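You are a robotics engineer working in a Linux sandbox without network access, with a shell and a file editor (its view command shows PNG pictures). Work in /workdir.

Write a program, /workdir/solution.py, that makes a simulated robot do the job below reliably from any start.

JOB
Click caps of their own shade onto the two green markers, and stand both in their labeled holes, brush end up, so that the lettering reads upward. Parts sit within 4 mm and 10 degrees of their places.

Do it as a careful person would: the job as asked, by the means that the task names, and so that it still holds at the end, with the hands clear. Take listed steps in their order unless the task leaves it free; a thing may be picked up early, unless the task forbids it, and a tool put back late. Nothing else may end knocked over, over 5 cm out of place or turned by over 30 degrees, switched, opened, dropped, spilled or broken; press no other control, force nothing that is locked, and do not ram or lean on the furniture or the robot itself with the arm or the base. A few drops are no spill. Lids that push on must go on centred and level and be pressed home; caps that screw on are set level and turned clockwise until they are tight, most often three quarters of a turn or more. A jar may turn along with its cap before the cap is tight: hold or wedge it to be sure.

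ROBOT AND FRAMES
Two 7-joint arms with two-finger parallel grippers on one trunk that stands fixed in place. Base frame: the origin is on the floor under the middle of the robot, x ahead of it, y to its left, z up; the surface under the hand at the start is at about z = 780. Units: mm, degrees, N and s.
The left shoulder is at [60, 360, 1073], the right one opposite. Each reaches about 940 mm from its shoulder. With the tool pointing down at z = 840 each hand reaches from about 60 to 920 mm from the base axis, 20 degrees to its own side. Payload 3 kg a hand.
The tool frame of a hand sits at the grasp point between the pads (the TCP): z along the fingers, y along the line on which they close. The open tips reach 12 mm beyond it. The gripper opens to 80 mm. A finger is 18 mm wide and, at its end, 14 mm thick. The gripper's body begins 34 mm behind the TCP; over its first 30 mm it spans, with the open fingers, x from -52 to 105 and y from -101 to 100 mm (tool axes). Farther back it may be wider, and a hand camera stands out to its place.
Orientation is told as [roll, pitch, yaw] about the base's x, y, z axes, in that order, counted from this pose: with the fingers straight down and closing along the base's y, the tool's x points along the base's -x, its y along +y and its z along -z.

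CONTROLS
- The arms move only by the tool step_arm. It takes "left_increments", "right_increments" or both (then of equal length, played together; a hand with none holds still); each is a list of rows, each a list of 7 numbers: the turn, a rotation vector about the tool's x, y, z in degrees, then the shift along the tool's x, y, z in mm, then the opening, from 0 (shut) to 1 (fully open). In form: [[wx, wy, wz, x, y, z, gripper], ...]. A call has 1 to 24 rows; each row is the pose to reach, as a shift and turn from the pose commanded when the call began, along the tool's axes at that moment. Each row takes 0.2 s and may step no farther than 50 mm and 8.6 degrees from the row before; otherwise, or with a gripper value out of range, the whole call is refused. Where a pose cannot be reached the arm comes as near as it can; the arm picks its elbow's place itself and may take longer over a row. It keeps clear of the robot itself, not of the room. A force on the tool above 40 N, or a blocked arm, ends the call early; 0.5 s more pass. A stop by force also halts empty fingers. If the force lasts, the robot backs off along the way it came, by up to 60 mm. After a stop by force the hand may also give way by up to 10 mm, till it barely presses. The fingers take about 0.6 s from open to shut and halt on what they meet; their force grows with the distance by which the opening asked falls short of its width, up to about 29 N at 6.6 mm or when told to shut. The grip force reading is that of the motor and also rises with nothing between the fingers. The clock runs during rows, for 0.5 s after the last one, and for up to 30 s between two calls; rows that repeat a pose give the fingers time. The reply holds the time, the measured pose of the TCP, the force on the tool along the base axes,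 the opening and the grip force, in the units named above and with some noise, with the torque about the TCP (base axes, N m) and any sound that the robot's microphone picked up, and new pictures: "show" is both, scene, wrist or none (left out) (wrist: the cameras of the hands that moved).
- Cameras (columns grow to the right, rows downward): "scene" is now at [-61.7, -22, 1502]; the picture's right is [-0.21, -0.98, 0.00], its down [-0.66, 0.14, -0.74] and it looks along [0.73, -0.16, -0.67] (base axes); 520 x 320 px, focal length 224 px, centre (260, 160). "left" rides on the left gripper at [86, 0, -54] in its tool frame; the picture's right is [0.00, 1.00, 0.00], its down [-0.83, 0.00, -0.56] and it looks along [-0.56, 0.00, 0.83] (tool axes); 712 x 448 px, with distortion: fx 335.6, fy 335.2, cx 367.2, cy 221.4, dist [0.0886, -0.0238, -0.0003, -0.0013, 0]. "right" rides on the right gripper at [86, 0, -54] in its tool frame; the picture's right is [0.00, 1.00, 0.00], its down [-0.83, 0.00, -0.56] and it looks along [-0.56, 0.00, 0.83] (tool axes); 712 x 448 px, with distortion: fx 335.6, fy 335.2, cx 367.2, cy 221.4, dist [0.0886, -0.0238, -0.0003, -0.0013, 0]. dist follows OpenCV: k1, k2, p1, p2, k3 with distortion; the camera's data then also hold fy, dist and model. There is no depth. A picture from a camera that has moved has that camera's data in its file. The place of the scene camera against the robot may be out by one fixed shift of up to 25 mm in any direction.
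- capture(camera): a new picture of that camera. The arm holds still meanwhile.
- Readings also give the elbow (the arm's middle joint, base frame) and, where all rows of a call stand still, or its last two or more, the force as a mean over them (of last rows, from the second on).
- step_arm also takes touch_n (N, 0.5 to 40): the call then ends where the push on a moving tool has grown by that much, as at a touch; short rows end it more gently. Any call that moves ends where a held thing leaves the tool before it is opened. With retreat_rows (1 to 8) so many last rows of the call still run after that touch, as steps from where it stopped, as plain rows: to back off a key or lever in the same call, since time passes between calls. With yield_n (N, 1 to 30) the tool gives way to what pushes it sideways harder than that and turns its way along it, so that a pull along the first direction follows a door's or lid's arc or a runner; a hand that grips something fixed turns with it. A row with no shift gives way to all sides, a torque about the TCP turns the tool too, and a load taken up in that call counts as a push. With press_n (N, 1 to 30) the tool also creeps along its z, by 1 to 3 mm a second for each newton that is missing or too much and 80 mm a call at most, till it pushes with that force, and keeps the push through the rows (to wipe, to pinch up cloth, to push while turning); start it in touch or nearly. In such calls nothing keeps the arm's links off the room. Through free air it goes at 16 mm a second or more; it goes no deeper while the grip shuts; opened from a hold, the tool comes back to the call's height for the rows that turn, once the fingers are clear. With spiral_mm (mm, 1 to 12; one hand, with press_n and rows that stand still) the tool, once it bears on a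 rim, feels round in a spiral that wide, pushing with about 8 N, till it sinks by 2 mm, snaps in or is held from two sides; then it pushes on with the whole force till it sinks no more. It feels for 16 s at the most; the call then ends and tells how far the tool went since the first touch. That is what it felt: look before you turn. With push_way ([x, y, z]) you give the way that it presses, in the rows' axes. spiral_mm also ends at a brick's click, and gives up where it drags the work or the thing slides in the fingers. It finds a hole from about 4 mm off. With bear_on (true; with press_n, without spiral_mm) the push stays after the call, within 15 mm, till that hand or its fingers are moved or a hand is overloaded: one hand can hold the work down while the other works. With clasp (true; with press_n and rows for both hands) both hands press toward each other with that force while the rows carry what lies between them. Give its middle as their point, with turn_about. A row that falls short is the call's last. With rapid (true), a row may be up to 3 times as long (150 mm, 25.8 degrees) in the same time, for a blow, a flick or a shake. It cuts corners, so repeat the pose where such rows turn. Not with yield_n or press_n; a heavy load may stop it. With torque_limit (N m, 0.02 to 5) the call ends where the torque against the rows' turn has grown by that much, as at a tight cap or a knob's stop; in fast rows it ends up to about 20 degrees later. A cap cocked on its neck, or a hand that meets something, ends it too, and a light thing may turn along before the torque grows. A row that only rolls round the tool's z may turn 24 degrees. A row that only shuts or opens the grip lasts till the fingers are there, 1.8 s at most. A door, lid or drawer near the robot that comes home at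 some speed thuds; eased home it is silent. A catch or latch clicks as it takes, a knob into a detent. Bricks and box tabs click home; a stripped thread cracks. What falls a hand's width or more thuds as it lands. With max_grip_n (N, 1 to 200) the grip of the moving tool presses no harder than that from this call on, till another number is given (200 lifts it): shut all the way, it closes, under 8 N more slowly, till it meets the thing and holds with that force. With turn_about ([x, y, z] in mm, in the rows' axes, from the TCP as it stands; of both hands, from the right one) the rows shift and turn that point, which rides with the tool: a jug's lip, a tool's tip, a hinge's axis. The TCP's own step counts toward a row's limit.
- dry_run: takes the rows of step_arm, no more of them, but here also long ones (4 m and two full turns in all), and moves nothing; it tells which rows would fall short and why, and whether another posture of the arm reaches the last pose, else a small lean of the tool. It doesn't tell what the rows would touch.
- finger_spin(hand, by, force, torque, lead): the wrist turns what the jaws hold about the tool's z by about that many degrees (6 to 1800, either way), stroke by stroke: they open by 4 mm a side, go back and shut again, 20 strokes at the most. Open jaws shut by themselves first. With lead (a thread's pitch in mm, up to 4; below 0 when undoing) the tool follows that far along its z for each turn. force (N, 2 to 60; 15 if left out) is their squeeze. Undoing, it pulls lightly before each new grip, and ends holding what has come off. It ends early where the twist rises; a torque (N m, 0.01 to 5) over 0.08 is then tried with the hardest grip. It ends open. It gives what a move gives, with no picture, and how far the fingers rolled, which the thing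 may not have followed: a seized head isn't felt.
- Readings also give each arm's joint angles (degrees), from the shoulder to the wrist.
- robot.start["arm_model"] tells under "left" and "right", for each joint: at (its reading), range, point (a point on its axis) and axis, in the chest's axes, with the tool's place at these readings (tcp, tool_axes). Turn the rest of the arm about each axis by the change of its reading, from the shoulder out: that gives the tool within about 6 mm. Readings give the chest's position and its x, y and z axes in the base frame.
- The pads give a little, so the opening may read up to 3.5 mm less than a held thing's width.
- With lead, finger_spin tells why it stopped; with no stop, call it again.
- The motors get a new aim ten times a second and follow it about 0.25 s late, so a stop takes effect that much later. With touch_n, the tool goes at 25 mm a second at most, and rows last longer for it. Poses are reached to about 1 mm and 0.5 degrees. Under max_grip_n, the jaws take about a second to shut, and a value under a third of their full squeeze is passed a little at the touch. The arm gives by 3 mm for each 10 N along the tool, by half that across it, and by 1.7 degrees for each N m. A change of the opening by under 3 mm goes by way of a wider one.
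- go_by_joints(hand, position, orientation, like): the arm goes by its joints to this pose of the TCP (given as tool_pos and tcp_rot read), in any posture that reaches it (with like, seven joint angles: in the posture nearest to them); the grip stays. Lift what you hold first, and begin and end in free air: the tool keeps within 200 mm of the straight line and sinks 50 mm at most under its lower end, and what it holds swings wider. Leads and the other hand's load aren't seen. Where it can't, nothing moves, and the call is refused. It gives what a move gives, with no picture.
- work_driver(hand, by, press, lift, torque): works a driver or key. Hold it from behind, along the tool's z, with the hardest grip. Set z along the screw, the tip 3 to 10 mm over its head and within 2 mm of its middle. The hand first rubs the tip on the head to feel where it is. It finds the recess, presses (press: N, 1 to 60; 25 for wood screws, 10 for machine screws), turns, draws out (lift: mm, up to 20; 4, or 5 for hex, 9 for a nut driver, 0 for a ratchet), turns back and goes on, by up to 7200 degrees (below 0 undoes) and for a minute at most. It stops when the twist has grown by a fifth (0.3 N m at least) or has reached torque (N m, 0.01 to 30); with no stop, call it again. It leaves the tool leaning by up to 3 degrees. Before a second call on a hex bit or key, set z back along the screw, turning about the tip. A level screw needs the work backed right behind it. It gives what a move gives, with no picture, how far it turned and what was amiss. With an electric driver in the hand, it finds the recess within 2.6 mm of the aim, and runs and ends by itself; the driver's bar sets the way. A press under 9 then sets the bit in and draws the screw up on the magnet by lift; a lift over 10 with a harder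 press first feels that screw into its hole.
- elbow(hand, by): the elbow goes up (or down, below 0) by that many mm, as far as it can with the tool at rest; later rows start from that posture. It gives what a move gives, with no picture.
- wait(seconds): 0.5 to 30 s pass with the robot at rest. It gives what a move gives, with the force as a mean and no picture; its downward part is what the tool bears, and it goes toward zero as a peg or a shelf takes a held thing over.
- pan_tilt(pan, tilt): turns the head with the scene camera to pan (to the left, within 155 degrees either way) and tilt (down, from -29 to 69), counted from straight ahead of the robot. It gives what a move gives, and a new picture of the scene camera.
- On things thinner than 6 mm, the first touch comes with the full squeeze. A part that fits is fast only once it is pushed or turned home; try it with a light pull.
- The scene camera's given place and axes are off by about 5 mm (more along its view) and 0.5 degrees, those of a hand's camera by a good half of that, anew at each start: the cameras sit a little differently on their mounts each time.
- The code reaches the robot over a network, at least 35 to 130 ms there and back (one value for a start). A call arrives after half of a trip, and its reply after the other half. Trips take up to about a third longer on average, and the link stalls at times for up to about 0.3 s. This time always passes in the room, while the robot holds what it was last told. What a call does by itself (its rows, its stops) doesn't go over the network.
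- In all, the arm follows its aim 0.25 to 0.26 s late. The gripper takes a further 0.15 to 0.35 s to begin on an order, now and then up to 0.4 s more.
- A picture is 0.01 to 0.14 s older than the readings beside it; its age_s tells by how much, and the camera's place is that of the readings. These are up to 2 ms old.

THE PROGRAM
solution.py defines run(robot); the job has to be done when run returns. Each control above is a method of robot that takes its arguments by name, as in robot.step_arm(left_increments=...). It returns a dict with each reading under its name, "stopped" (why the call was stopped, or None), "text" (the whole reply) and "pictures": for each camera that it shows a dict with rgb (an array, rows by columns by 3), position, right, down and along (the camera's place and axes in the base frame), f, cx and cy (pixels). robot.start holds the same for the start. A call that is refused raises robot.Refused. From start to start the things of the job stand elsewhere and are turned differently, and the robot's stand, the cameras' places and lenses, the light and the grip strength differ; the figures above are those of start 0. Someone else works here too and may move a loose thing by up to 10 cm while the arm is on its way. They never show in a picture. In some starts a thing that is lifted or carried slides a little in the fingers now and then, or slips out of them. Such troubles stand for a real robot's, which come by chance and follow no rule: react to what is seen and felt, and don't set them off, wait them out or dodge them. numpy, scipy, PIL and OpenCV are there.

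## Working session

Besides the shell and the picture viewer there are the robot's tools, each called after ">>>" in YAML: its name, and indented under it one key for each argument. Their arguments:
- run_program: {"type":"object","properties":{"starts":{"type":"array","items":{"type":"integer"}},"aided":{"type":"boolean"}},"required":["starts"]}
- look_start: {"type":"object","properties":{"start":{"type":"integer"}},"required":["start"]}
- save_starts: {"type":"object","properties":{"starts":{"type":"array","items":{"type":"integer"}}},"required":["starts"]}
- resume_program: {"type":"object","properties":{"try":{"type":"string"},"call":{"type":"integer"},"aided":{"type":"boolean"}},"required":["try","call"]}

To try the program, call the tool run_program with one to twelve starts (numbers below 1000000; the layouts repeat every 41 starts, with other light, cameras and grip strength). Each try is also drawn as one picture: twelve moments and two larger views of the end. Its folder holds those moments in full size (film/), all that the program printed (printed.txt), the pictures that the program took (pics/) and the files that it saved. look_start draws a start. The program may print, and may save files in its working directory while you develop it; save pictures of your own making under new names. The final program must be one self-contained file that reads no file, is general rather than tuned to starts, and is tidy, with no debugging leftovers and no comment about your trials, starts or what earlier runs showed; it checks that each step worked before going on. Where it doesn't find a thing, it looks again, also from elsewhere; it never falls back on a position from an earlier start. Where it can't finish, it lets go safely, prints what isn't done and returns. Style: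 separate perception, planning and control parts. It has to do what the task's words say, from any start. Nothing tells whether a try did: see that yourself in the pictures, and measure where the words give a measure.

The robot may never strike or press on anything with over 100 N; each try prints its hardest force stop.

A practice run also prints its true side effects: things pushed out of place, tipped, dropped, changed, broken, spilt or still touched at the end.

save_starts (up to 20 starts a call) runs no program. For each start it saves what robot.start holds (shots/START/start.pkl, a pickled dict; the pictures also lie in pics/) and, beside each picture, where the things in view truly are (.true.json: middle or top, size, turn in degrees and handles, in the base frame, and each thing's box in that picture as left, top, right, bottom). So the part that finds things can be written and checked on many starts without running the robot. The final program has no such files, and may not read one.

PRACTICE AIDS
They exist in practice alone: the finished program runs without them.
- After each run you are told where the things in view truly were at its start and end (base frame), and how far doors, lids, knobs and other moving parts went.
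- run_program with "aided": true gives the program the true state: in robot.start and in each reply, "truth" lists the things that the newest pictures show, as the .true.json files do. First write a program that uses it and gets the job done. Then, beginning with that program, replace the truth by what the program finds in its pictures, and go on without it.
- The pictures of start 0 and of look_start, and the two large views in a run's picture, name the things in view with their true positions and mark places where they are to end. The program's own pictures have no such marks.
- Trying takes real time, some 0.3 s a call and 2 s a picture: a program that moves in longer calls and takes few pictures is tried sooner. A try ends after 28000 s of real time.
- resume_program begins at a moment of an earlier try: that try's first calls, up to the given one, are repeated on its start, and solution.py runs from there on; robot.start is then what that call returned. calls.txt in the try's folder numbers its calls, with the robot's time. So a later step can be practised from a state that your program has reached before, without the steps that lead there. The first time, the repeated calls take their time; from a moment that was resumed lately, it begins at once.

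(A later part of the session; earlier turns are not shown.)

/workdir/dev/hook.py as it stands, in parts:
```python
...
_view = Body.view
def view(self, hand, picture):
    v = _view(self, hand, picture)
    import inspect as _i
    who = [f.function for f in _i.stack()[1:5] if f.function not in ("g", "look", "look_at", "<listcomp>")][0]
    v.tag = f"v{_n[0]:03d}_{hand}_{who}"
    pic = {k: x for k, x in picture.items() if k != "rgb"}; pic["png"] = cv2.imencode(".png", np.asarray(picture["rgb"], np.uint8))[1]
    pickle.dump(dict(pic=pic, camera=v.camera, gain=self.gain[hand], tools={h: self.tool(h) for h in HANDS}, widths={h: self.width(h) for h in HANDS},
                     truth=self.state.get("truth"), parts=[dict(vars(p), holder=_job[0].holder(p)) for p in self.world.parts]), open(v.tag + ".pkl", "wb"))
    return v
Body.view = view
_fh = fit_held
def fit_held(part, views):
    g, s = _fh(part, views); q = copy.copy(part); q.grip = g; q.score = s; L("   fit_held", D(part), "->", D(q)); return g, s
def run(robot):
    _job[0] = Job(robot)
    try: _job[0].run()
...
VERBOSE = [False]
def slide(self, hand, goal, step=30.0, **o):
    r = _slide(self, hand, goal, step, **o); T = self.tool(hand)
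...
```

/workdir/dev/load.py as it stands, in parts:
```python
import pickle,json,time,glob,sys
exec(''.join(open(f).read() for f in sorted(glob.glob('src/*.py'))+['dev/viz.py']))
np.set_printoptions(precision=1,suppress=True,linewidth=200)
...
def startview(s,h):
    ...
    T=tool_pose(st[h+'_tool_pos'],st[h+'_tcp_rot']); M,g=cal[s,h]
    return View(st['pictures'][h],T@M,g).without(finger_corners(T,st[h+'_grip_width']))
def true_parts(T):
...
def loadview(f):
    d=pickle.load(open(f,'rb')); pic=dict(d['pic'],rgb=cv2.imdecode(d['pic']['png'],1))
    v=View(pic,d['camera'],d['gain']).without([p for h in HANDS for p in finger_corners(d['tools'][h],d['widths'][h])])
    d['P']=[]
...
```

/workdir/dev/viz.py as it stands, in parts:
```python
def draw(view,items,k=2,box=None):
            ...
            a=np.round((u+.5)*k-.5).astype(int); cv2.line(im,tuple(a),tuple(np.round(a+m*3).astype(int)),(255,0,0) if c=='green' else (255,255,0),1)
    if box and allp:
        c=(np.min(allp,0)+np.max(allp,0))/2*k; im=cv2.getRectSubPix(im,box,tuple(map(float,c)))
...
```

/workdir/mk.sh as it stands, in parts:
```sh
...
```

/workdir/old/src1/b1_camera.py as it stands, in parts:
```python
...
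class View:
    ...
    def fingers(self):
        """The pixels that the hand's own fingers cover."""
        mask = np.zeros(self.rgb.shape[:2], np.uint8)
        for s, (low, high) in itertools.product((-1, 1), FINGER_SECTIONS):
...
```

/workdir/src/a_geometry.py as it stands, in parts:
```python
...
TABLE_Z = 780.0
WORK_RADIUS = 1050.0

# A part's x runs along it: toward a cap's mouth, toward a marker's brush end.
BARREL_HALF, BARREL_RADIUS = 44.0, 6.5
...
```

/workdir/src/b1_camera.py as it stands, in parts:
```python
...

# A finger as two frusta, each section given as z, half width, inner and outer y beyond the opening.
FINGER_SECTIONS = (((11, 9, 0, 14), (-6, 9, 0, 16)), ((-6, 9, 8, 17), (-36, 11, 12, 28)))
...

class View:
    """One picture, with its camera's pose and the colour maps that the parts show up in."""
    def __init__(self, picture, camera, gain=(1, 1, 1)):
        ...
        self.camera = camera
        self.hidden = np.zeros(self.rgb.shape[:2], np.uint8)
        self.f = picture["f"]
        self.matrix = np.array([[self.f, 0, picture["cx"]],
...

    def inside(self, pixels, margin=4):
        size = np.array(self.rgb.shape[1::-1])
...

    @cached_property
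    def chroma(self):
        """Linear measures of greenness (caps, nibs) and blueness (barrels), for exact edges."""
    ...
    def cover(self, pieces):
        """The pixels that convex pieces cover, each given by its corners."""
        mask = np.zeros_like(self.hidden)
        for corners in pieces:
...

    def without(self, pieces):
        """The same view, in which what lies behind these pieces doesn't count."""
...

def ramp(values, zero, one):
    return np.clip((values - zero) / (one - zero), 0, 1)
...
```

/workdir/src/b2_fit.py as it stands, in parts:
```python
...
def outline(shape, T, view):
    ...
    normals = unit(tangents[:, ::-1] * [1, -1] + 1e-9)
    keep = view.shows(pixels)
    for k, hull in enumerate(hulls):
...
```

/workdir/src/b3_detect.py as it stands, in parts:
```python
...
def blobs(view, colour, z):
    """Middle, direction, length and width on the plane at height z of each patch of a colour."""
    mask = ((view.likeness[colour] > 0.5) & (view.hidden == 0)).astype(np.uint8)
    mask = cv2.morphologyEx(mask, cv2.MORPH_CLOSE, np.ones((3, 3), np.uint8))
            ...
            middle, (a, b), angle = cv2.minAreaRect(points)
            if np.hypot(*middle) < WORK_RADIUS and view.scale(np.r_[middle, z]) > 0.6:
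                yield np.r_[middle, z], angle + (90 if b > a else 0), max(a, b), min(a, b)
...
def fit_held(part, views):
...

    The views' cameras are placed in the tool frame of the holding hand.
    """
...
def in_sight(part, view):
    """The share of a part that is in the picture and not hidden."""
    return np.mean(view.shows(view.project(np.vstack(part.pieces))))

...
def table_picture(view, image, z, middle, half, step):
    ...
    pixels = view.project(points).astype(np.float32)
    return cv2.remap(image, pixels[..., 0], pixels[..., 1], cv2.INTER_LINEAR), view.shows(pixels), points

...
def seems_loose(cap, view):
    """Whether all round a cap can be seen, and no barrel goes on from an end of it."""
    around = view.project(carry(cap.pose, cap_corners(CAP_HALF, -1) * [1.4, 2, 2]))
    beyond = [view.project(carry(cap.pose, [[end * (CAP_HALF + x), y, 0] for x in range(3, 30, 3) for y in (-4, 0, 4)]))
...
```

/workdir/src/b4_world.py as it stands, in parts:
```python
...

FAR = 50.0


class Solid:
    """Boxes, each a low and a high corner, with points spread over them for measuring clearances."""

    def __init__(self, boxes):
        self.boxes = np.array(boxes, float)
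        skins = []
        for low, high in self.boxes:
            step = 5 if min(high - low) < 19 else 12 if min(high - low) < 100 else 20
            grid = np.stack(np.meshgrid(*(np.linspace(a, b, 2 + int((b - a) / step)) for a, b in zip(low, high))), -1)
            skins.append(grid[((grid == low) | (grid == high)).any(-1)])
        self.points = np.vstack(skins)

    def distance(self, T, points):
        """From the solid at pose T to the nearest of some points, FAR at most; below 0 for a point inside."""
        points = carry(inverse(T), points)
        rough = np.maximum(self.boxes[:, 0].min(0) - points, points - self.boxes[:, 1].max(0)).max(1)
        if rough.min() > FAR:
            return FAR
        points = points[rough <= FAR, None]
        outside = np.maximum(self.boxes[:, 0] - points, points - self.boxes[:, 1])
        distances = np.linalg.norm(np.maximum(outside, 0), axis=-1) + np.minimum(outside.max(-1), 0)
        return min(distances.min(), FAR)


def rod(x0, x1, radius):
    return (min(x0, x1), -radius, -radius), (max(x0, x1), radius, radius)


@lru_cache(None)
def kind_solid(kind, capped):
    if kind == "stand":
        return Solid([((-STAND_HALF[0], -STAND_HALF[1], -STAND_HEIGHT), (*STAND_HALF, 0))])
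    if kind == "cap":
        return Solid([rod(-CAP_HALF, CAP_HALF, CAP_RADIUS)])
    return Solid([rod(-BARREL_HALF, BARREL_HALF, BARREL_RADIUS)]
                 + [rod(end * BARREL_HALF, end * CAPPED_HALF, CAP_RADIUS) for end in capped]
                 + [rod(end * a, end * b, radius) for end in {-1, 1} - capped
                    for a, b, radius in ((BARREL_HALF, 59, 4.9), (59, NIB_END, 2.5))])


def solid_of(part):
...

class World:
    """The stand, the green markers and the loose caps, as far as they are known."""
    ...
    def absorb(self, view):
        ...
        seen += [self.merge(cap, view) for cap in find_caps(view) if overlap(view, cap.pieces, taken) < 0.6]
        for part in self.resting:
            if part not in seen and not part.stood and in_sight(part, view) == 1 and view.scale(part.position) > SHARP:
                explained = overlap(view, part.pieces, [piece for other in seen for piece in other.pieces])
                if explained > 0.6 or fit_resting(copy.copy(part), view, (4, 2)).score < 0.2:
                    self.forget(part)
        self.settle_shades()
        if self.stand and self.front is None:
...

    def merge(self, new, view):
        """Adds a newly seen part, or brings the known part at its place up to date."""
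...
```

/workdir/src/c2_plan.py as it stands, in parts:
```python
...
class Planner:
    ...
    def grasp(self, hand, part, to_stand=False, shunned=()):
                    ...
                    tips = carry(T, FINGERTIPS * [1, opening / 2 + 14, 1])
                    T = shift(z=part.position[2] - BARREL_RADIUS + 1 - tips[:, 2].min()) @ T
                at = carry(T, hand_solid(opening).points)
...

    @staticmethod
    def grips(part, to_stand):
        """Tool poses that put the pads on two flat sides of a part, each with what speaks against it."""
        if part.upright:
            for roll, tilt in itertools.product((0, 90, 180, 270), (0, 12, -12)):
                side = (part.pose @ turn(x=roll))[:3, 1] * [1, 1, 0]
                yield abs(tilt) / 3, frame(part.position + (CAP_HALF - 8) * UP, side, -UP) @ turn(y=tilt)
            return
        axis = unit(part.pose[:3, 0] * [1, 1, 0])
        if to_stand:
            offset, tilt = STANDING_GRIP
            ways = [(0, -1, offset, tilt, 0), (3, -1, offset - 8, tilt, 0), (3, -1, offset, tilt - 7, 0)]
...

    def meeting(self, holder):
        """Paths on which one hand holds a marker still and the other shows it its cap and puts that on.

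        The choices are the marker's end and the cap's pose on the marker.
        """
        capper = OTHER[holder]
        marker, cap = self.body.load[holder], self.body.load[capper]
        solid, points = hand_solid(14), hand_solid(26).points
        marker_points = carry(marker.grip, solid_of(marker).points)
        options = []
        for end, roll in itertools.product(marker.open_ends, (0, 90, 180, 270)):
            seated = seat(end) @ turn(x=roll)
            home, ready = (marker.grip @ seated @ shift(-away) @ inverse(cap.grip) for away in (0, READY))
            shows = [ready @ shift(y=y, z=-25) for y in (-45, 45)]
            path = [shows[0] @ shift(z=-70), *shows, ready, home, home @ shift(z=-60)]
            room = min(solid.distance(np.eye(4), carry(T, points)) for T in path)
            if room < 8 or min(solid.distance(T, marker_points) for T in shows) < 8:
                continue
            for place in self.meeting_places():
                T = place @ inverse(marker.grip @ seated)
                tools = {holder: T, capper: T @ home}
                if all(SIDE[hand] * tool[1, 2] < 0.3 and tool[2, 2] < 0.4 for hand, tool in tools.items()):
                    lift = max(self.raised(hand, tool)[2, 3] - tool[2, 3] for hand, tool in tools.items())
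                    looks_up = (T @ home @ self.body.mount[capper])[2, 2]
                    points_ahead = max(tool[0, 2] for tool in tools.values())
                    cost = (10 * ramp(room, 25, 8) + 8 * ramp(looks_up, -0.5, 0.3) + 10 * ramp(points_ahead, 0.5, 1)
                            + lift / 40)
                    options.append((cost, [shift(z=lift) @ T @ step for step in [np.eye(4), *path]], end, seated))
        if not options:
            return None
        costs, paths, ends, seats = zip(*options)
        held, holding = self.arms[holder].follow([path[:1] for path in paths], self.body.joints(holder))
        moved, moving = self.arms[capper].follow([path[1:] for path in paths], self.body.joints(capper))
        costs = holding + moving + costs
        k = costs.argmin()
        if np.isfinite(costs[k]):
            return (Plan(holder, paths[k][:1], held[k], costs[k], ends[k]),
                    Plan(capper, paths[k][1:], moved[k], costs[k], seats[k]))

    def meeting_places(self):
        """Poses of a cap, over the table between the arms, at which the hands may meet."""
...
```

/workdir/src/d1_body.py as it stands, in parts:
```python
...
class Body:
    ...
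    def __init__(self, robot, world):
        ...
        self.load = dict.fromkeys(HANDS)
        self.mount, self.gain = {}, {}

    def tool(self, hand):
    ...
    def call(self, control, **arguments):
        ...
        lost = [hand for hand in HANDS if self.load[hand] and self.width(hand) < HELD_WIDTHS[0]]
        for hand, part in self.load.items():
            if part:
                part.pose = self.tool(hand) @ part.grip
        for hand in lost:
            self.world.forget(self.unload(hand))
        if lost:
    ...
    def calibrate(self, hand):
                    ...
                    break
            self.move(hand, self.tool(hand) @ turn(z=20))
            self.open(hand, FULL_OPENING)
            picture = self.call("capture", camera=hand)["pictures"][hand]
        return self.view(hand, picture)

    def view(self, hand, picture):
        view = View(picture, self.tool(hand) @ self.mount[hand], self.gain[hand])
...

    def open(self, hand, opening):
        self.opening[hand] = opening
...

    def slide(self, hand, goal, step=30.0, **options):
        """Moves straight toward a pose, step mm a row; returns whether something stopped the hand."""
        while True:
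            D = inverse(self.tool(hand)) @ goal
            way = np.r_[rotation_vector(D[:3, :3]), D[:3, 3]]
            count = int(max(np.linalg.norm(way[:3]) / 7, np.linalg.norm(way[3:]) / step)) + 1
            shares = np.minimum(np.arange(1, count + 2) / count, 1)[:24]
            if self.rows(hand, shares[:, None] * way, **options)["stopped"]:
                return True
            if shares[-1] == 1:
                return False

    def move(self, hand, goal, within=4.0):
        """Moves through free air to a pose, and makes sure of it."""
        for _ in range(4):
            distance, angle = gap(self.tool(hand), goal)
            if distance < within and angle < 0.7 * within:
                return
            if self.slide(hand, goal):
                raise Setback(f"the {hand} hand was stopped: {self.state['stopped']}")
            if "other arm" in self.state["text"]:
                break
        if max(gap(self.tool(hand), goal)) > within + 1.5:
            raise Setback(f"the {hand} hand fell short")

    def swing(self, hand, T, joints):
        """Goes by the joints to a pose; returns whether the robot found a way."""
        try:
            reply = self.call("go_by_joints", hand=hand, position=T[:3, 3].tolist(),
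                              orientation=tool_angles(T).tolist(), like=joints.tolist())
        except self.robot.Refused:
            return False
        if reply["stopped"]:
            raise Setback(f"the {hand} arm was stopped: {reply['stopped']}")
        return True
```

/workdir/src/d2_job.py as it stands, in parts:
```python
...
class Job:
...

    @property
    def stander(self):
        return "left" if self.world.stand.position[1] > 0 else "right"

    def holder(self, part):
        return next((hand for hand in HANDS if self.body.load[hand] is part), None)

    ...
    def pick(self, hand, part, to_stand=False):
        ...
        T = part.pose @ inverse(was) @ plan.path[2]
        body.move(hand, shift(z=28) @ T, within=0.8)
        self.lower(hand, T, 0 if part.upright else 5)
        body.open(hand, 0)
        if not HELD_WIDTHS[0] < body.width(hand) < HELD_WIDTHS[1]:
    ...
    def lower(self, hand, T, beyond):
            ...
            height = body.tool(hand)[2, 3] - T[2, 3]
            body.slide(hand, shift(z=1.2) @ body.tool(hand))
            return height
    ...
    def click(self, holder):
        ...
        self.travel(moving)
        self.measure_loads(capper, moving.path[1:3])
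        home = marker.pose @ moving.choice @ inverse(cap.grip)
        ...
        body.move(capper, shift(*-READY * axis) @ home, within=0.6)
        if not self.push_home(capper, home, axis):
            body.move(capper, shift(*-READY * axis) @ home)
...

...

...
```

```bash
cd /workdir && cat > t_held.py <<'EOF'
exec(open('dev/load.py').read())
def held_views(files):
    V=[loadview(f) for f in files]; loads={p.holder:p for p in V[0][1]['P'] if p.holder}
    capper=[h for h in loads if loads[h].kind=='cap'][0]; views={h:[] for h in HANDS}; tr={}
    for k,(v,d) in enumerate(V):
        camera=files[k].split('/')[-1].split('_')[1]; L={p.holder:p for p in d['P'] if p.holder}
        for h in HANDS:
            if camera!=h or h==capper and k<2:
                own=v.without(L[OTHER[h]].pieces); own.camera=inverse(d['tools'][h])@v.camera; views[h].append(own)
    return loads,views,capper,V
if __name__=='__main__':
    files=sorted(glob.glob(sys.argv[1]+'/v*measure*.pkl')); k=int(sys.argv[2]); loads,views,capper,V=held_views(files[4*k:4*k+4]); ims=[]
    for h in HANDS:
        p=loads[h]; g,s=fit_held(p,views[h]); print(h,p.kind,g[:3,3],np.degrees(np.arctan2(g[2,0],g[0,0])),s)
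        for v in views[h]:
            z=(9 if p.kind=='cap' else 3)/v.scale(g[:3,3]); ims+=[draw(v,[(p.shape,g)],z,(380,380))]
            if p.kind=='cap': ims+=[draw(v,[(p.shape,p.grip)],z,(380,380))]
    save('v/c.png',tile(ims,4))
EOF
OMP_NUM_THREADS=1 python3 t_held.py runs/013_start1 0
```

```text
left marker [20.1 -0.   6.4] -179.6424470335103 0.6748372
right cap [ 1.8 -0.2  9. ] 96.46887633522101 1.0
```

View /workdir/v/c.png

```text
read_image /workdir/v/c.png failed: ret.returncode=1, ret.stderr=b'convert: the picture is 12000x3774 pixels; each side may be at most 4096\n'
```

```bash
cd /workdir && sed -i 's/    if box and allp:/    if box and not allp: return cv2.resize(im,box)\n    if box and allp:/' dev/viz.py && OMP_NUM_THREADS=1 python3 t_held.py runs/013_start1 0
```

```text
left marker [20.1 -0.   6.4] -179.64246206423329 0.67483574
right cap [ 1.8 -0.2  9. ] 96.46887633522101 1.0
```

View /workdir/v/c.png

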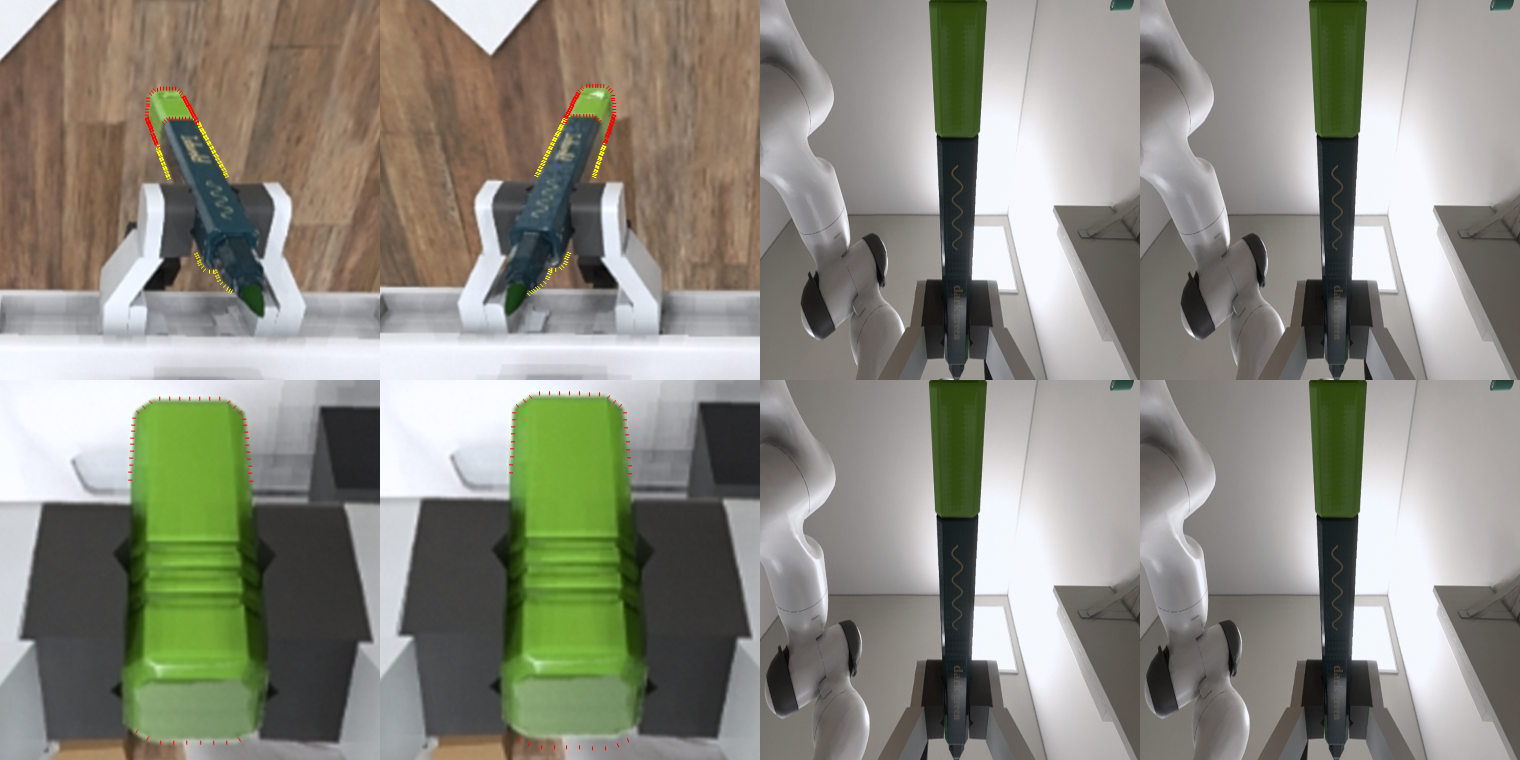

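```bash
cd /workdir && cat > dev/e7.py <<'EOF'


def run(robot):
    np.set_printoptions(precision=1, suppress=True, linewidth=200)
    job = Job(robot); b = job.body
    for h, T in (("right", tool_pose((450, 0, 1000), (0, 0, 90))), ("left", tool_pose((600, 250, 950), (0, -60, -90)))):
        pl = job.plan.best(h, [(0, [T], None)]); job.travel(pl)
        C = T.copy()
        def go(G, n, tag, **o):
            nonlocal C
            D = inverse(C) @ G; way = np.r_[rotation_vector(D[:3, :3]), D[:3, 3]]
            b.rows(h, np.minimum(np.arange(1, n + 2) / n, 1)[:, None] * way, **o); C = G
            M = b.tool(h); print(tag, (M - G)[:3, 3], rotation_vector(M[:3, :3] @ G[:3, :3].T), end=" | ")
        M = b.tool(h); print(h, (M - T)[:3, 3])
        for d in ((40, 0, 0), (0, 40, 0), (-30, -30, 20)):
            go(shift(*d) @ T, 2, "out"); go(T, 2, "back"); go(T, 2, "still")
            go(shift(z=-20) @ T, 8, "dn20", touch_n=3); go(shift(z=-28) @ T, 14, "dn28", touch_n=8); go(shift(z=-31) @ T, 6, "dn31", touch_n=8)
            go(shift(1, 0, -31) @ T, 1, "x1"); go(shift(2, 0, -31) @ T, 1, "x2"); go(shift(1, 0, -31) @ T, 1, "x1"); go(shift(0, 0, -31) @ T, 1, "x0"); print()
        job.rest(h)
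EOF
./mk.sh e7
```

```text
1654 solution.py
```

>>> run_program:
  starts: [1]
  aided: true

```text
start 1: the program ran to its end; ended at 108 s after 66 calls; force stops 0; side effects: none; picture: runs/014_start1/film.png
truly, at the start (base frame, mm): light green marker middle [586.0, -204.0, 790.0], turned 166.0 degrees; dark green marker middle [663.0, 141.0, 786.0], turned -123.0 degrees; light green brush tip cap middle [640.0, 70.0, 787.0], turned 54.0 degrees; light green fine tip cap middle [749.0, 174.0, 787.0], turned 57.0 degrees; dark green brush tip cap middle [536.0, 152.0, 797.0], turned -87.0 degrees; wooden marker stand middle [560.0, 262.0, 803.0], turned -90.0 degrees; spray button middle [580.0, 525.0, 892.0], slid to -0.0 (shut 0.0, open 6.0); stamp scrubber middle [575.0, 390.0, 786.0], turned -88.0 degrees; grid paper pad middle [592.0, -114.0, 782.0], turned -83.0 degrees; square punch lever middle [804.0, -350.0, 833.0], turned to -0.0 degrees (shut 0.0, open 20.0); turtle card strip middle [582.0, -82.0, 784.0]; white card panel middle [598.0, -345.0, 780.0]; dark green fine tip cap middle [598.0, 182.0, 787.0], turned 57.0 degrees; stamp cleaner spray middle [580.0, 525.0, 830.0], turned -90.0 degrees; turtle stamp case lid middle [839.0, -129.0, 794.0], turned to -0.0 degrees (shut 0.0, open 178.0); square punch middle [805.0, -350.0, 803.0], turned -90.0 degrees
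truly, at the end (base frame, mm): light green marker middle [586.0, -204.0, 790.0], turned 166.0 degrees; dark green marker middle [663.0, 141.0, 786.0], turned -123.0 degrees; light green brush tip cap middle [640.0, 70.0, 787.0], turned 54.0 degrees; light green fine tip cap middle [749.0, 174.0, 787.0], turned 57.0 degrees; dark green brush tip cap middle [536.0, 152.0, 797.0], turned -87.0 degrees; spray button middle [580.0, 525.0, 892.0], slid to -0.0 (shut 0.0, open 6.0); stamp cleaner spray middle [580.0, 525.0, 830.0], turned -90.0 degrees; stamp scrubber middle [575.0, 390.0, 786.0], turned -88.0 degrees; star stamp middle [695.0, 455.0, 789.0], turned -70.0 degrees; flower stamp middle [700.0, 375.0, 789.0], turned -100.0 degrees; wooden marker stand middle [560.0, 262.0, 803.0], turned -90.0 degrees; green card strip middle [590.0, -460.0, 780.0]; thanks stamp middle [695.0, 285.0, 789.0], turned -82.0 degrees; white card panel middle [598.0, -345.0, 780.0]; red ink cube lid middle [810.0, 480.0, 794.0], turned -78.0 degrees; gold ink pad lid middle [820.0, 375.0, 794.0], turned -93.0 degrees
truly, parts that move: spray button slides from 0 (shut) to 6 (open) mm: -0 at the start, -0 to -0 on the way, -0 at the end; square punch lever turns from 0 (shut) to 20 (open) degrees: -0 at the start, -0 to -0 on the way, -0 at the end; turtle stamp case lid turns from 0 (shut) to 178 (open) degrees: -0 at the start, -0 to -0 on the way, -0 at the end
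right [ 0.4  0.2 -0.1]
out [-1.3 -0.4  0. ] [ 0.1 -0.1 -0.3] | back [-0.4  0.6 -1.3] [ 0.1 -0.2 -0.3] | still [-0.3  0.6 -1.4] [ 0.1 -0.1 -0.3] | dn20 [ 0.  -0.3 -0.1] [ 0.1 -0.1 -0.3] | dn28 [-0.1 -0.3  0. ] [ 0.1 -0.1 -0.3] | dn31 [-0.3  0.7  0.6] [ 0.1 -0.1 -0.3] | x1 [ 0.   0.7 -0.5] [ 0.1 -0.1 -0.3] | x2 [-0.1  0.9  0.7] [ 0.1 -0.1 -0.3] | x1 [-0.6 -0.1  0.2] [ 0.1 -0.1 -0.3] | x0 [-0.7  0.   0.4] [ 0.1 -0.1 -0.3] | 
out [-0.7 -1.1  0. ] [-0.  -0.1 -0.3] | back [ 0.5 -0.4  0. ] [ 0.1 -0.1 -0.3] | still [ 0.5 -0.1 -0.1] [ 0.1 -0.1 -0.3] | dn20 [ 0.4 -0.3  0.1] [ 0.1 -0.1 -0.3] | dn28 [ 0.1 -0.1 -0.3] [ 0.1 -0.1 -0.3] | dn31 [ 0.5 -0.2 -0.6] [ 0.1 -0.1 -0.3] | x1 [ 0.5 -0.3 -0.6] [ 0.1 -0.1 -0.3] | x2 [-0.5 -0.2 -0.6] [ 0.1 -0.1 -0.3] | x1 [ 0.5 -0.2 -0.6] [ 0.1 -0.1 -0.3] | x0 [ 0.  -0.4 -0.2] [ 0.1 -0.1 -0.3] | 
out [-0.7  0.2 -0.1] [ 0.1 -0.2 -0.3] | back [-0.5  0.5 -0.3] [0.  0.  0.2] | still [-0.6  0.3 -0.1] [ 0.  -0.1  0.2] | dn20 [-0.2 -0.4  0. ] [ 0.  -0.1  0.2] | dn28 [-0.2  0.1 -0.1] [ 0.  -0.1  0.2] | dn31 [-0.1 -0.   0.6] [ 0.  -0.1  0.2] | x1 [-0.2  0.1  0.6] [ 0.  -0.1  0.2] | x2 [-0.1  0.1  0.5] [ 0.  -0.1  0.2] | x1 [-0.1  0.1  0.4] [ 0.  -0.1  0.2] | x0 [-0.7 -0.3  0.3] [ 0.  -0.1  0.2] | 
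left [-0.5 -0.6 -0.4]
out [-0.5 -0.6 -0.2] [0.2 0.1 0.1] | back [-1.5  0.   0.8] [0.2 0.1 0.2] | still [-1.3 -0.1  0.9] [0.2 0.1 0.1] | dn20 [ 0.4 -0.5  1. ] [0.2 0.1 0.1] | dn28 [ 0.5  0.6 -0.1] [0.2 0.1 0.1] | dn31 [ 0.5  0.4 -0.2] [0.2 0.1 0.1] | x1 [-0.6 -0.5  0.2] [0.2 0.1 0.1] | x2 [-0.5 -0.6 -0.2] [0.2 0.1 0.1] | x1 [-0.3  0.1  0.1] [0.2 0.1 0.1] | x0 [ 0.  -0.3 -0.1] [0.2 0.1 0.1] | 
out [-0.5 -0.3 -0.1] [0.2 0.1 0.1] | back [0.1 0.3 0.7] [0.2 0.1 0.1] | still [0.1 0.6 0.7] [0.2 0.1 0.1] | dn20 [ 0.5  0.8 -0.1] [0.2 0.1 0.1] | dn28 [ 0.1 -0.3  0.5] [0.2 0.1 0.1] | dn31 [-0.2 -0.3  0.4] [0.2 0.1 0.1] | x1 [-1.2 -0.3  0.5] [0.2 0.1 0.1] | x2 [-0.4 -0.1  0.5] [0.2 0.1 0.1] | x1 [-0.1 -0.3  0.6] [0.2 0.1 0.1] | x0 [ 0.  -0.2  0.6] [0.2 0.1 0.1] | 
out [ 0.7 -2.6 -0.1] [0.2 0.1 0.2] | back [ 0.5 -0.8  1.4] [0.2 0.1 0.1] | still [ 0.5 -1.   1.6] [0.2 0.1 0.1] | dn20 [0.6 0.1 0.3] [0.2 0.1 0.1] | dn28 [0.  0.2 0.2] [0.2 0.1 0.1] | dn31 [0.3 0.5 0.6] [0.2 0.1 0.1] | x1 [-0.7  0.6  0.6] [0.2 0.1 0.1] | x2 [0.  0.3 0.4] [0.2 0.1 0.1] | x1 [ 0.1  0.2 -0.6] [0.2 0.1 0.1] | x0 [ 0.1  0.2 -0.5] [0.2 0.1 0.1] |
```

```bash
cd /workdir && cp -r src old/src_13 && cat > /tmp/e.py <<'EOF'
exec(open('dev/ed.py').read())
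# --- solids move to geometry
s=open('src/b4_world.py').read(); i=s.index('FAR = 50.0'); j=s.index('class World:')
open('src/b4_world.py','w').write(s[:i]+'\n'+s[j:])
s=open('src/c1_arm.py').read(); i=s.index('@lru_cache(None)\ndef hand_solid'); open('src/c1_arm.py','w').write(s[:i].rstrip()+'\n\n')
open('src/a_geometry.py','a').write('''class Solid:
    """Boxes, each a low and a high corner, with points spread over them for measuring clearances."""

    def __init__(self, boxes):
        self.boxes = np.array(boxes, float)
        skins = []
        for low, high in self.boxes:
            step = 5 if min(high - low) < 19 else 12 if min(high - low) < 100 else 20
            grid = np.stack(np.meshgrid(*(np.linspace(a, b, 2 + int((b - a) / step)) for a, b in zip(low, high))), -1)
            skins.append(grid[((grid == low) | (grid == high)).any(-1)])
        self.points = np.vstack(skins)

    def distance(self, T, points):
        """From the solid at pose T to the nearest of some points, FAR at most; below 0 for a point inside."""
        points = carry(inverse(T), points)
        rough = np.maximum(self.boxes[:, 0].min(0) - points, points - self.boxes[:, 1].max(0)).max(1)
        if rough.min() > FAR:
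            return FAR
        points = points[rough <= FAR, None]
        outside = np.maximum(self.boxes[:, 0] - points, points - self.boxes[:, 1])
        distances = np.linalg.norm(np.maximum(outside, 0), axis=-1) + np.minimum(outside.max(-1), 0)
        return min(distances.min(), FAR)

    def hides(self, T, eye, points):
        """Whether the solid at pose T, taken 1 mm larger, comes between an eye and each of some points."""
        rays = np.moveaxis((points - eye) @ T[:3, :3] + 1e-9, -1, 0)[..., None]
        sides = np.moveaxis(self.boxes + [[-1], [1]] - carry(inverse(T), eye), 0, -1)
        low, high = ([bound / ray for bound, ray in zip(side, rays)] for side in sides)
        enter, leave = np.minimum(low, high).max(0), np.maximum(low, high).min(0)
        return ((0 < enter) & (enter < np.minimum(leave, 1))).any(-1)


@lru_cache(None)
def hand_solid(opening):
    """Fingers, body, camera and wrist in the tool frame."""
    fingers = [((-half, min(a, b), z0), (half, max(a, b), z1)) for s in (-1, 1)
               for half, z0, z1, a, b in ((9, -6, 12, s * opening / 2, s * (opening / 2 + 15)),
                                          (11, -34, -6, s * (opening / 2 + 7), s * (opening / 2 + 27)))]
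    return Solid(fingers + [((-33, -101, -100), (33, 101, -34)), ((-52, -35, -100), (-33, 35, -34)),
                            ((33, -18, -80), (105, 18, -34)), ((-52, -52, -250), (52, 52, -100))])


@lru_cache(None)
def part_solid(kind, capped):
    def rod(x0, x1, radius):
        return (min(x0, x1), -radius, -radius), (max(x0, x1), radius, radius)

    if kind == "stand":
        return Solid([((-STAND_HALF[0], -STAND_HALF[1], -STAND_HEIGHT), (*STAND_HALF, 0))])
    if kind == "cap":
        return Solid([rod(-CAP_HALF, CAP_HALF, CAP_RADIUS)])
    return Solid([rod(-BARREL_HALF, BARREL_HALF, BARREL_RADIUS)]
                 + [rod(end * BARREL_HALF, end * CAPPED_HALF, CAP_RADIUS) for end in capped]
                 + [rod(end * a, end * b, radius) for end in {-1, 1} - capped
                    for a, b, radius in ((BARREL_HALF, 59, 4.9), (59, NIB_END, 2.5))])


''')
sub('a_','WORK_RADIUS = 1050.0\n','WORK_RADIUS = 1050.0\nFAR = 50.0  # clearances beyond this are all alike\n')
import re,glob
for f in glob.glob('src/*.py'):
    s=open(f).read(); open(f,'w').write(re.sub(r'solid_of\((\w+)\)',r'\1.solid',s))
sub('b3','''    @property
    def pieces(self):''','''    @property
    def solid(self):
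        return part_solid(self.kind, frozenset(self.capped))

    @property
    def pieces(self):''')
# --- views with solids in the way
cut('b1','# A finger as two frusta','class View:','\n')
sub('b1','''        self.hidden = np.zeros(self.rgb.shape[:2], np.uint8)
''','''        self.screens = []  # solids in the way, each with its pose
''')
sub('b1','mask = np.zeros_like(self.hidden)','mask = np.zeros(self.rgb.shape[:2], np.uint8)')
cut('b1','    def without(self, pieces):','def ramp(','''    def behind(self, parts):
        """The same view, in which what lies behind these parts doesn't count."""
        view = copy.copy(self)
        view.screens = self.screens + [(part.solid, part.pose) for part in parts]
        return view

    def relative_to(self, T):
        """The same view, with all places told in the frame of a pose."""
        view = copy.copy(self)
        view.camera = inverse(T) @ self.camera
        view.screens = [(solid, inverse(T) @ where) for solid, where in self.screens]
        return view

    def shows(self, points):
        """Whether each point is in the picture, with nothing known in the way."""
        points, pixels = np.asarray(points, float), self.project(points)
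        shown = np.all((pixels >= 4) & (pixels <= np.array(self.rgb.shape[1::-1]) - 5), axis=-1)
        for solid, T in self.screens:
            shown[shown] = ~solid.hides(T, self.camera[:3, 3], points[shown])
        return shown


''')
cut('b1','    def inside(','    @cached_property\n    def chroma','')
sub('b2','keep = view.shows(pixels)','keep = view.shows(carry(T, points))')
sub('b3','mask = ((view.likeness[colour] > 0.5) & (view.hidden == 0)).astype(np.uint8)','mask = (view.likeness[colour] > 0.5).astype(np.uint8)')
sub('b3','view.shows(view.project(np.vstack(part.pieces)))','view.shows(np.vstack(part.pieces))')
sub('b3','cv2.INTER_LINEAR), view.shows(pixels), points','cv2.INTER_LINEAR), view.shows(points), points')
sub('b3','around = view.project(carry(cap.pose, cap_corners(CAP_HALF, -1) * [1.4, 2, 2]))','around = carry(cap.pose, cap_corners(CAP_HALF, -1) * [1.3, 1.6, 1.6])')
sub('b3','''view.scale(np.r_[middle, z]) > 0.6:''','''view.scale(np.r_[middle, z]) > 0.8 * SHARP:''')
cut('b4','        view = view.without([piece','        for part in self.resting:','''        view = view.behind(part for part in self.parts if part.stood)
        seen = [self.merge(part, view) for part in find_stand(view)]
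        if self.stand and not seen and self.is_gone(self.stand, view):
            self.forget(self.stand)
        view = view.behind(self.of("stand"))
        seen += [self.merge(part, view) for part in find_markers(view)]
        seen += [self.merge(cap, view) for cap in find_caps(view) if not self.is_explained(cap, seen, view)]
''')
cut('b4','        for part in self.resting:','        self.settle_shades()','''        for part in self.resting:
            if part not in seen + [self.stand] and not part.stood and self.is_gone(part, view, seen):
                self.forget(part)
''')
sub('b4','''    def merge(self, new, view):''','''    @staticmethod
    def is_explained(part, seen, view):
        """Whether other parts take up a part's place in the picture."""
        return overlap(view, part.pieces, [piece for other in seen for piece in other.pieces]) > 0.6

    def is_gone(self, part, view, seen=()):
        """Whether a view shows a part's place well, and the part isn't there."""
        return (in_sight(part, view) == 1 and view.scale(part.position) > SHARP
                and (self.is_explained(part, seen, view) or fit_resting(copy.copy(part), view, (4, 2)).score < 0.2))

    def merge(self, new, view):''')
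sub('b3','''    The views' cameras are placed in the tool frame of the holding hand.''','''    The views are told in the tool frame of the holding hand.''')
# --- body
cut('d1','    def view(self, hand, picture):','    def open(','''    def view(self, hand, picture):
        view = View(picture, self.tool(hand) @ self.mount[hand], self.gain[hand])
        view.screens = [(hand_solid(round(self.width(h))), self.tool(h)) for h in HANDS]
        return view

    def look(self, hand, but=None):
        """A new view from a hand's camera, in which what is behind hands and loads (but one) doesn't count."""
        view = self.view(hand, self.call("capture", camera=hand)["pictures"][hand])
        return view.behind(part for part in self.load.values() if part and part is not but)

    def rows(self, hand, rows, **options):
        grip = self.opening[hand] / FULL_OPENING
        return self.call("step_arm", **{f"{hand}_increments": [[*map(float, row), grip] for row in rows]}, **options)

''')
cut('d1','    def slide(',None,'''    def slide(self, hand, goal, step=30.0, **options):
        """Moves straight toward a pose, step mm a row; returns whether something stopped the hand."""
        while True:
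            start = self.aim[hand]
            D = inverse(start) @ goal
            way = np.r_[rotation_vector(D[:3, :3]), D[:3, 3]]
            count = int(max(np.linalg.norm(way[:3]) / 7, np.linalg.norm(way[3:]) / step)) + 1
            shares = np.minimum(np.arange(1, count + 2) / count, 1)[:24]
            self.aim[hand] = between(start, goal, shares[-1])
            stopped = self.rows(hand, shares[:, None] * way, **options)["stopped"]
            if stopped and "row's line" in stopped:
                gone = carry(inverse(start), self.tool(hand)[:3, 3])
                self.aim[hand] = between(start, goal, np.clip(gone @ way[3:] / (way[3:] @ way[3:] + 1e-9), 0, 1))
            if stopped or shares[-1] == 1 or "out of reach" in self.state["text"]:
                return bool(stopped)

    def move(self, hand, goal, step=30.0):
        """Moves through free air to a pose, and makes sure of it."""
        if gap(self.aim[hand], goal) > (0.01, 0.01) and self.slide(hand, goal, step):
            raise Setback(f"the {hand} hand was stopped: {self.state['stopped']}")
        if max(gap(self.tool(hand), goal)) > 8:
            raise Setback(f"the {hand} hand fell short")

    def swing(self, hand, T, joints):
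        """Goes by the joints to a pose; returns whether the robot found a way."""
        before, self.aim[hand] = self.aim[hand], T
        try:
            reply = self.call("go_by_joints", hand=hand, position=T[:3, 3].tolist(),
                              orientation=tool_angles(T).tolist(), like=joints.tolist())
        except self.robot.Refused:
            self.aim[hand] = before
            return False
        if reply["stopped"]:
            raise Setback(f"the {hand} arm was stopped: {reply['stopped']}")
        return True

''')
sub('d1','if gap(self.aim[hand], goal) > (0.01, 0.01) and','if max(gap(self.aim[hand], goal)) > 0.01 and')
sub('d1','''        self.mount, self.gain = {}, {}
''','''        self.aim = {hand: self.tool(hand) for hand in HANDS}  # the poses last commanded
        self.mount, self.gain, self.lens = {}, {}, {}
''')
sub('d1','''        for hand, part in self.load.items():
            if part:
''','''        for hand, part in self.load.items():
            if max(gap(self.aim[hand], self.tool(hand))) > 4 or "measured one" in (reply["stopped"] or ""):
                self.aim[hand] = self.tool(hand)
            if part:
''')
sub('d1','''        return self.view(hand, picture)

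    def view(''','''        self.lens[hand] = self.view(hand, picture)
        return self.lens[hand]

    def view(''')
# --- planner
cut('c2','    def meeting(','    def meeting_places(','''    def meeting(self, holder):
        """Paths on which one hand holds a marker still and the other puts its cap on.

        The choices are the marker's end, and the cap's pose on the marker with the showings that go before.
        """
        capper = OTHER[holder]
        marker, cap = self.body.load[holder], self.body.load[capper]
        options = []
        for end, roll in itertools.product(marker.open_ends, (0, 90, 180, 270)):
            seated = seat(end) @ turn(x=roll)
            home, ready = (marker.grip @ seated @ shift(-away) @ inverse(cap.grip) for away in (0, READY))
            hub = ready @ shift(z=-70)
            room = min(hand_solid(14).distance(np.eye(4), carry(T, hand_solid(26).points))
                       for T in (hub, ready, home, home @ shift(z=-60)))
            showings = room > 8 and self.showings(holder, end, hub)
            if not showings:
                continue
            steps = [np.eye(4), hub, *(T for _, T in showings), ready, home]
            for place in self.meeting_places():
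                T = place @ inverse(marker.grip @ seated)
                tools = {holder: T, capper: T @ home}
                if all(SIDE[hand] * tool[1, 2] < 0.3 and tool[2, 2] < 0.4 for hand, tool in tools.items()):
                    lift = max(self.raised(capper if k else holder, T @ step)[2, 3] - (T @ step)[2, 3]
                               for k, step in enumerate(steps))
                    looks_up = max((tool @ self.body.mount[hand])[2, 2] for hand, tool in tools.items())
                    points_ahead = max(tool[0, 2] for tool in tools.values())
                    cost = (10 * ramp(room, 25, 8) + 4 * ramp(looks_up, 0, 0.8) + 10 * ramp(points_ahead, 0.5, 1)
                            + lift / 40)
                    options.append((cost, [shift(z=lift) @ T @ step for step in steps], end, (seated, showings)))
        if not options:
            return None
        costs, paths, ends, seats = zip(*options)
        held, holding = self.arms[holder].follow([path[:1] for path in paths], self.body.joints(holder))
        moved, moving = self.arms[capper].follow([path[1:] for path in paths], self.body.joints(capper))
        costs = holding + moving + costs
        k = costs.argmin()
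        if np.isfinite(costs[k]):
            return (Plan(holder, paths[k][:1], held[k], costs[k], ends[k]),
                    Plan(capper, paths[k][1:], moved[k], costs[k], seats[k]))

    def showings(self, holder, end, hub):
        """Poses of the capping hand, in the holding hand's frame, from which each hand's camera sees the
        other's load from the right and from the left; each with that camera. All lie straight from a hub.
        """
        body, capper, found = self.body, OTHER[holder], []
        moving = self.points(capper)
        fixed = [(hand_solid(14), np.eye(4)), (body.load[holder].solid, body.load[holder].grip)]
        for camera, side in itertools.product((capper, holder), (-1, 1)):
            part, own, options = body.load[OTHER[camera]], body.load[camera], []
            points = carry(part.grip, part.solid.points[::3])
            middle = carry(part.grip, [25 * end * (part.kind == "marker"), 0, 0])
            for bearing, rise, depth in itertools.product((0.4, 0.7), (-0.35, 0, 0.35), (90, 120, 150, 180)):
                target = carry(body.mount[camera], depth * np.array([side * bearing, rise, 1]))
                R = hub[:3, :3] if camera == holder else hub[:3, :3].T
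                shown = pose(target - R @ middle, R)
                view = copy.copy(body.lens[camera])
                view.camera = body.mount[camera]
                view.screens = [(hand_solid(13), np.eye(4)), (own.solid, own.grip), (hand_solid(13), shown)]
                aside = abs(unit(target - view.camera[:3, 3]) @ R[:, 1])
                merit = view.shows(carry(shown, points)).mean() * aside * view.scale(target)
                options.append((merit, shown if camera == holder else inverse(shown)))
            for merit, T in sorted(options, key=lambda option: -option[0]):
                if merit > 0.15 and all(solid.distance(where, carry(between(hub, T, share), moving)) > 12
                                        for share in np.linspace(1, 0.15, 6) for solid, where in fixed):
                    found.append((camera, T))
                    break
            else:
                return None
        return found

''')
# --- job
s=open('src/d2_job.py').read(); s=re.sub(r', within=8\)',')',s); open('src/d2_job.py','w').write(s)
sub('d2','''        body.move(hand, shift(z=28) @ T, within=0.8)
        self.lower(hand, T, 0 if part.upright else 5)
''','''        body.move(hand, shift(z=28) @ T)
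        self.lower(hand, T, 0)
        T = body.tool(hand)
''')
sub('d2','''            body.slide(hand, shift(z=1.2) @ body.tool(hand))''','''            body.slide(hand, shift(z=1.2) @ body.aim[hand])''')
sub('c2','part.position[2] - BARREL_RADIUS + 1 - tips','part.position[2] - BARREL_RADIUS + 1.2 - tips')
cut('d2','        self.measure_loads(capper, moving','        if not self.push_home','''        seated, showings = moving.choice
        self.measure_loads(holder, moving.path[0], showings)
        home = marker.pose @ seated @ inverse(cap.grip)
        axis = (home @ cap.grip)[:3, 0]
        body.move(capper, shift(*-READY * axis) @ home, 15)
''')
cut('d2','    def measure_loads(','    def push_home(','''    def measure_loads(self, holder, hub, showings):
        """Finds how the marker and the cap sit in the fingers, each from two sides."""
        body, capper = self.body, OTHER[holder]
        views = {hand: [] for hand in HANDS}
        for camera, T in showings:
            shown = OTHER[camera]
            body.move(capper, body.aim[holder] @ T)
            views[shown].append(body.look(camera, but=body.load[shown]).relative_to(body.tool(shown)))
            body.move(capper, hub)
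        for hand, part in body.load.items():
            grip, score = fit_held(part, views[hand])
            if score > 0.25:
                part.grip, part.pose = grip, body.tool(hand) @ grip

''')
sub('d2','((-5, 2.5, 3), (2, 0.5, 8), (8, 0.5, 8))','((-5, 2, 6), (2, 0.5, 9), (8, 0.5, 9))')
sub('d2','''        view = view.without([piece for part in self.world.parts if part.stood for piece in part.pieces])
        self.check_stand(view.without(marker.pieces), hand)
        view.camera = inverse(body.tool(hand)) @ view.camera
        grip, score = fit_held(marker, [view])
''','''        view = view.behind(part for part in self.world.parts if part.stood)
        self.check_stand(view.behind([marker]), hand)
        grip, score = fit_held(marker, [view.relative_to(body.tool(hand))])
''')
sub('d2','shift(z=ABOVE_HOLE - 10) @ T, within=0.6)','shift(z=ABOVE_HOLE - 10) @ T, 5)')
sub('d2','body.move(capper, body.tool(capper) @ shift(z=-70))','body.move(capper, body.aim[capper] @ shift(z=-70))')
sub('d2','body.move(hand, body.tool(hand) @ shift(z=-55))','body.move(hand, body.aim[hand] @ shift(z=-55))')
sub('d2','self.plan.raised(hand, self.body.tool(hand)))','self.plan.raised(hand, self.body.aim[hand]))')
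sub('d1','self.move(hand, self.tool(hand) @ turn(z=20))','self.move(hand, self.aim[hand] @ turn(z=20))')
EOF
python3 /tmp/e.py; python3 - <<'EOF'
import re
s=open('/workdir/dev/load.py').read()
s=s.replace("return View(st['pictures'][h],T@M,g).without(finger_corners(T,st[h+'_grip_width']))","v=View(st['pictures'][h],T@M,g); v.screens=[(hand_solid(80),T)]; return v")
s=s.replace(".without([p for h in HANDS for p in finger_corners(d['tools'][h],d['widths'][h])])","; v.screens=[(hand_solid(round(d['widths'][h])),d['tools'][h]) for h in HANDS]")
open('/workdir/dev/load.py','w').write(s)
s=open('/workdir/t_plan.py').read()
s=s.replace("job.body.mount={h:cal[s,h][0] for h in HANDS};","job.body.mount={h:cal[s,h][0] for h in HANDS}; job.body.lens={h:startview(s,h) for h in HANDS};")
s=s.replace("go(job,pl[1],'moving')","go(job,pl[1],'moving'); V and print('      ',[(c,T[:3,3].round()) for c,T in pl[1].choice[1]])")
open('/workdir/t_plan.py','w').write(s)
EOF
sed -i 's/v.hidden\*120/v.likeness["teal"]*0/' t_crop.py t_crop2.py
grep -n "without\|hidden\|solid_of\|within=" src/*.py; OMP_NUM_THREADS=1 python3 t_plan.py 1 2 v | cut -c1-220
```

```text
src/b3_detect.py:92:    """The share of a part that is in the picture and not hidden."""
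src/b3_detect.py:146:    """The markers, with or without caps, that best explain the colours along a line."""
src/b4_world.py:82:        """A marker without caps has the shade that the other marker has not."""
1 [560. 262. 826.] []
   rest right 1.2 stops 1 [ -3. -17.  -5. 149.  -2.  49.  -7.] [ 470. -420. 1000.] [0. 0. 0.]
   grasp marker left 0.9 stops 1 [ 12.  26.   9. 105.  -5.  49. -10.] [666. 139. 793.] [  0.   0. -33.]
   rest left 1.1 stops 1 [ -6. -17.  -2. 149.  -1.  49.  -8.] [ 470.  420. 1000.] [0. 0. 0.]
   grasp cap right 4.7 stops 1 [  18.   42.   37.   89.  -28.   59. -121.] [536. 152. 806.] [   0.    0. -177.]
   rest right 2.5 stops 1 [-41. -20.  32. 149.  14.  50. -19.] [ 470. -420. 1000.] [0. 0. 0.]
   still left 9.3 stops 2 [  -5.   39.   31.  100.   49.  106. -134.] [ 456.    3. 1015.] [-150.  -90.    0.]
   moving right 9.3 stops 2 [  22.   -6.   20.  110.    2.   76. -169.] [ 450.    0. 1068.] [   0.    0. -150.]
       [('right', array([-76.,  87.,  59.])), ('right', array([-77., -81.,  60.])), ('left', array([  35., -106.,  103.])), ('left', array([ 35., 104., 103.]))]
   rest right 2.2 stops 2 [-18. -18.  10. 149.   4.  49. -11.] [ 470. -420. 1000.] [0. 0. 0.]
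   lay left 4.7 stops 2 [ -4.  -7.  39. 150.   7.  36. -62.] [420. 124. 793.] [  0.   0. -90.]
   rest left 1.0 stops 1 [-37. -20.  29. 149.  12.  50. -18.] [ 470.  420. 1000.] [0. 0. 0.]
   grasp marker right 0.9 stops 1 [  4.  14.  14. 125.  -5.  42. -55.] [ 590. -189.  797.] [ 0.  0. 76.]
   rest right 1.2 stops 1 [ -8. -17.  -1. 149.  -0.  49.  -8.] [ 470. -420. 1000.] [0. 0. 0.]
   grasp cap left 2.2 stops 2 [  -7.   33.   38.  103.  -25.   52. -174.] [640.  70. 794.] [  0.   0. 144.]
   rest left 2.5 stops 2 [-41. -20.  32. 149.  14.  50. -19.] [ 470.  420. 1000.] [0. 0. 0.]
   still right 7.4 stops 1 [ 12.  -1.  11. 145. 109.  77.  35.] [ 450.   -7. 1060.] [90. 90.  0.]
   moving left 7.4 stops 1 [ -7.  12.  19. 146.  99.  82.  21.] [450.   7. 998.] [-90.  90.   0.]
       [('left', array([-60., -64.,  30.])), ('left', array([-60.,  62.,  31.])), ('right', array([ 61., -66.,  45.])), ('right', array([61., 60., 46.]))]
   rest left 1.7 stops 1 [-23. -18.  15. 149.   6.  49. -13.] [ 470.  420. 1000.] [0. 0. 0.]
   rest right 1.8 stops 1 [-18. -18.  10. 149.   4.  49. -11.] [ 470. -420. 1000.] [0. 0. 0.]
   grasp cap left 2.6 stops 2 [ -14.   45.   39.   84.  -31.   62. -182.] [749. 174. 794.] [  0.   0. 147.]
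   rest left 2.8 stops 2 [-41. -20.  32. 149.  14.  50. -19.] [ 470.  420. 1000.] [0. 0. 0.]
   still right 8.4 stops 2 [ -7.   7.  33. 147. 139.  88. -26.] [ 491.   -6. 1067.] [120.  45.  -0.]
   moving left 8.4 stops 2 [ -37.  -15.   47.  129.   75.   96. -164.] [ 452.    6. 1115.] [ 60. -45. 180.]
       [('left', array([60., 64., 30.])), ('left', array([ 60., -62.,  31.])), ('right', array([ 61., -66.,  45.])), ('right', array([61., 60., 46.]))]
   rest left 2.2 stops 2 [-41. -20.  32. 149.  14.  50. -19.] [ 470.  420. 1000.] [0. 0. 0.]
   lay right 6.7 stops 3 [  16.    4.   32.  139.   -3.   38. -130.] [385.   2. 793.] [  0.   0. 180.]
   rest right 1.7 stops 1 [ -8. -17.  -1. 149.  -0.  49.  -8.] [ 470. -420. 1000.] [0. 0. 0.]
   grasp marker left 1.4 stops 1 [ -2.  23.  43. 117.   4.  69.  40.] [420.   2. 796.] [ 0. 30.  0.]
   stand left 2.1 stops 3 [ -23.    4.   18.  130.   63.   73. -131.] [560. 299. 928.] [  0. -60. -90.]
   watch right 2.0 stops 1 [ 38.  14.  14. 124.   0.   9.  43.] [ 470.  162. 1014.] [ 27. -22.   2.]
   rest right 1.6 stops 1 [ -8. -17.  -1. 149.  -0.  49.  -8.] [ 470. -420. 1000.] [0. 0. 0.]
   grasp marker left 1.7 stops 2 [ 20.   7.  24. 133. -26.  65. -30.] [420. 107. 796.] [  0.  30. -90.]
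   stand left 1.7 stops 3 [ -15.    4.    5.  129.   61.   77. -132.] [560. 339. 928.] [  0. -60. -90.]
   watch right 3.2 stops 1 [ 19.  24.  42. 120.  52.  -8.  15.] [472. 180. 999.] [ 46.  -6. -19.]
   t 18.1
```

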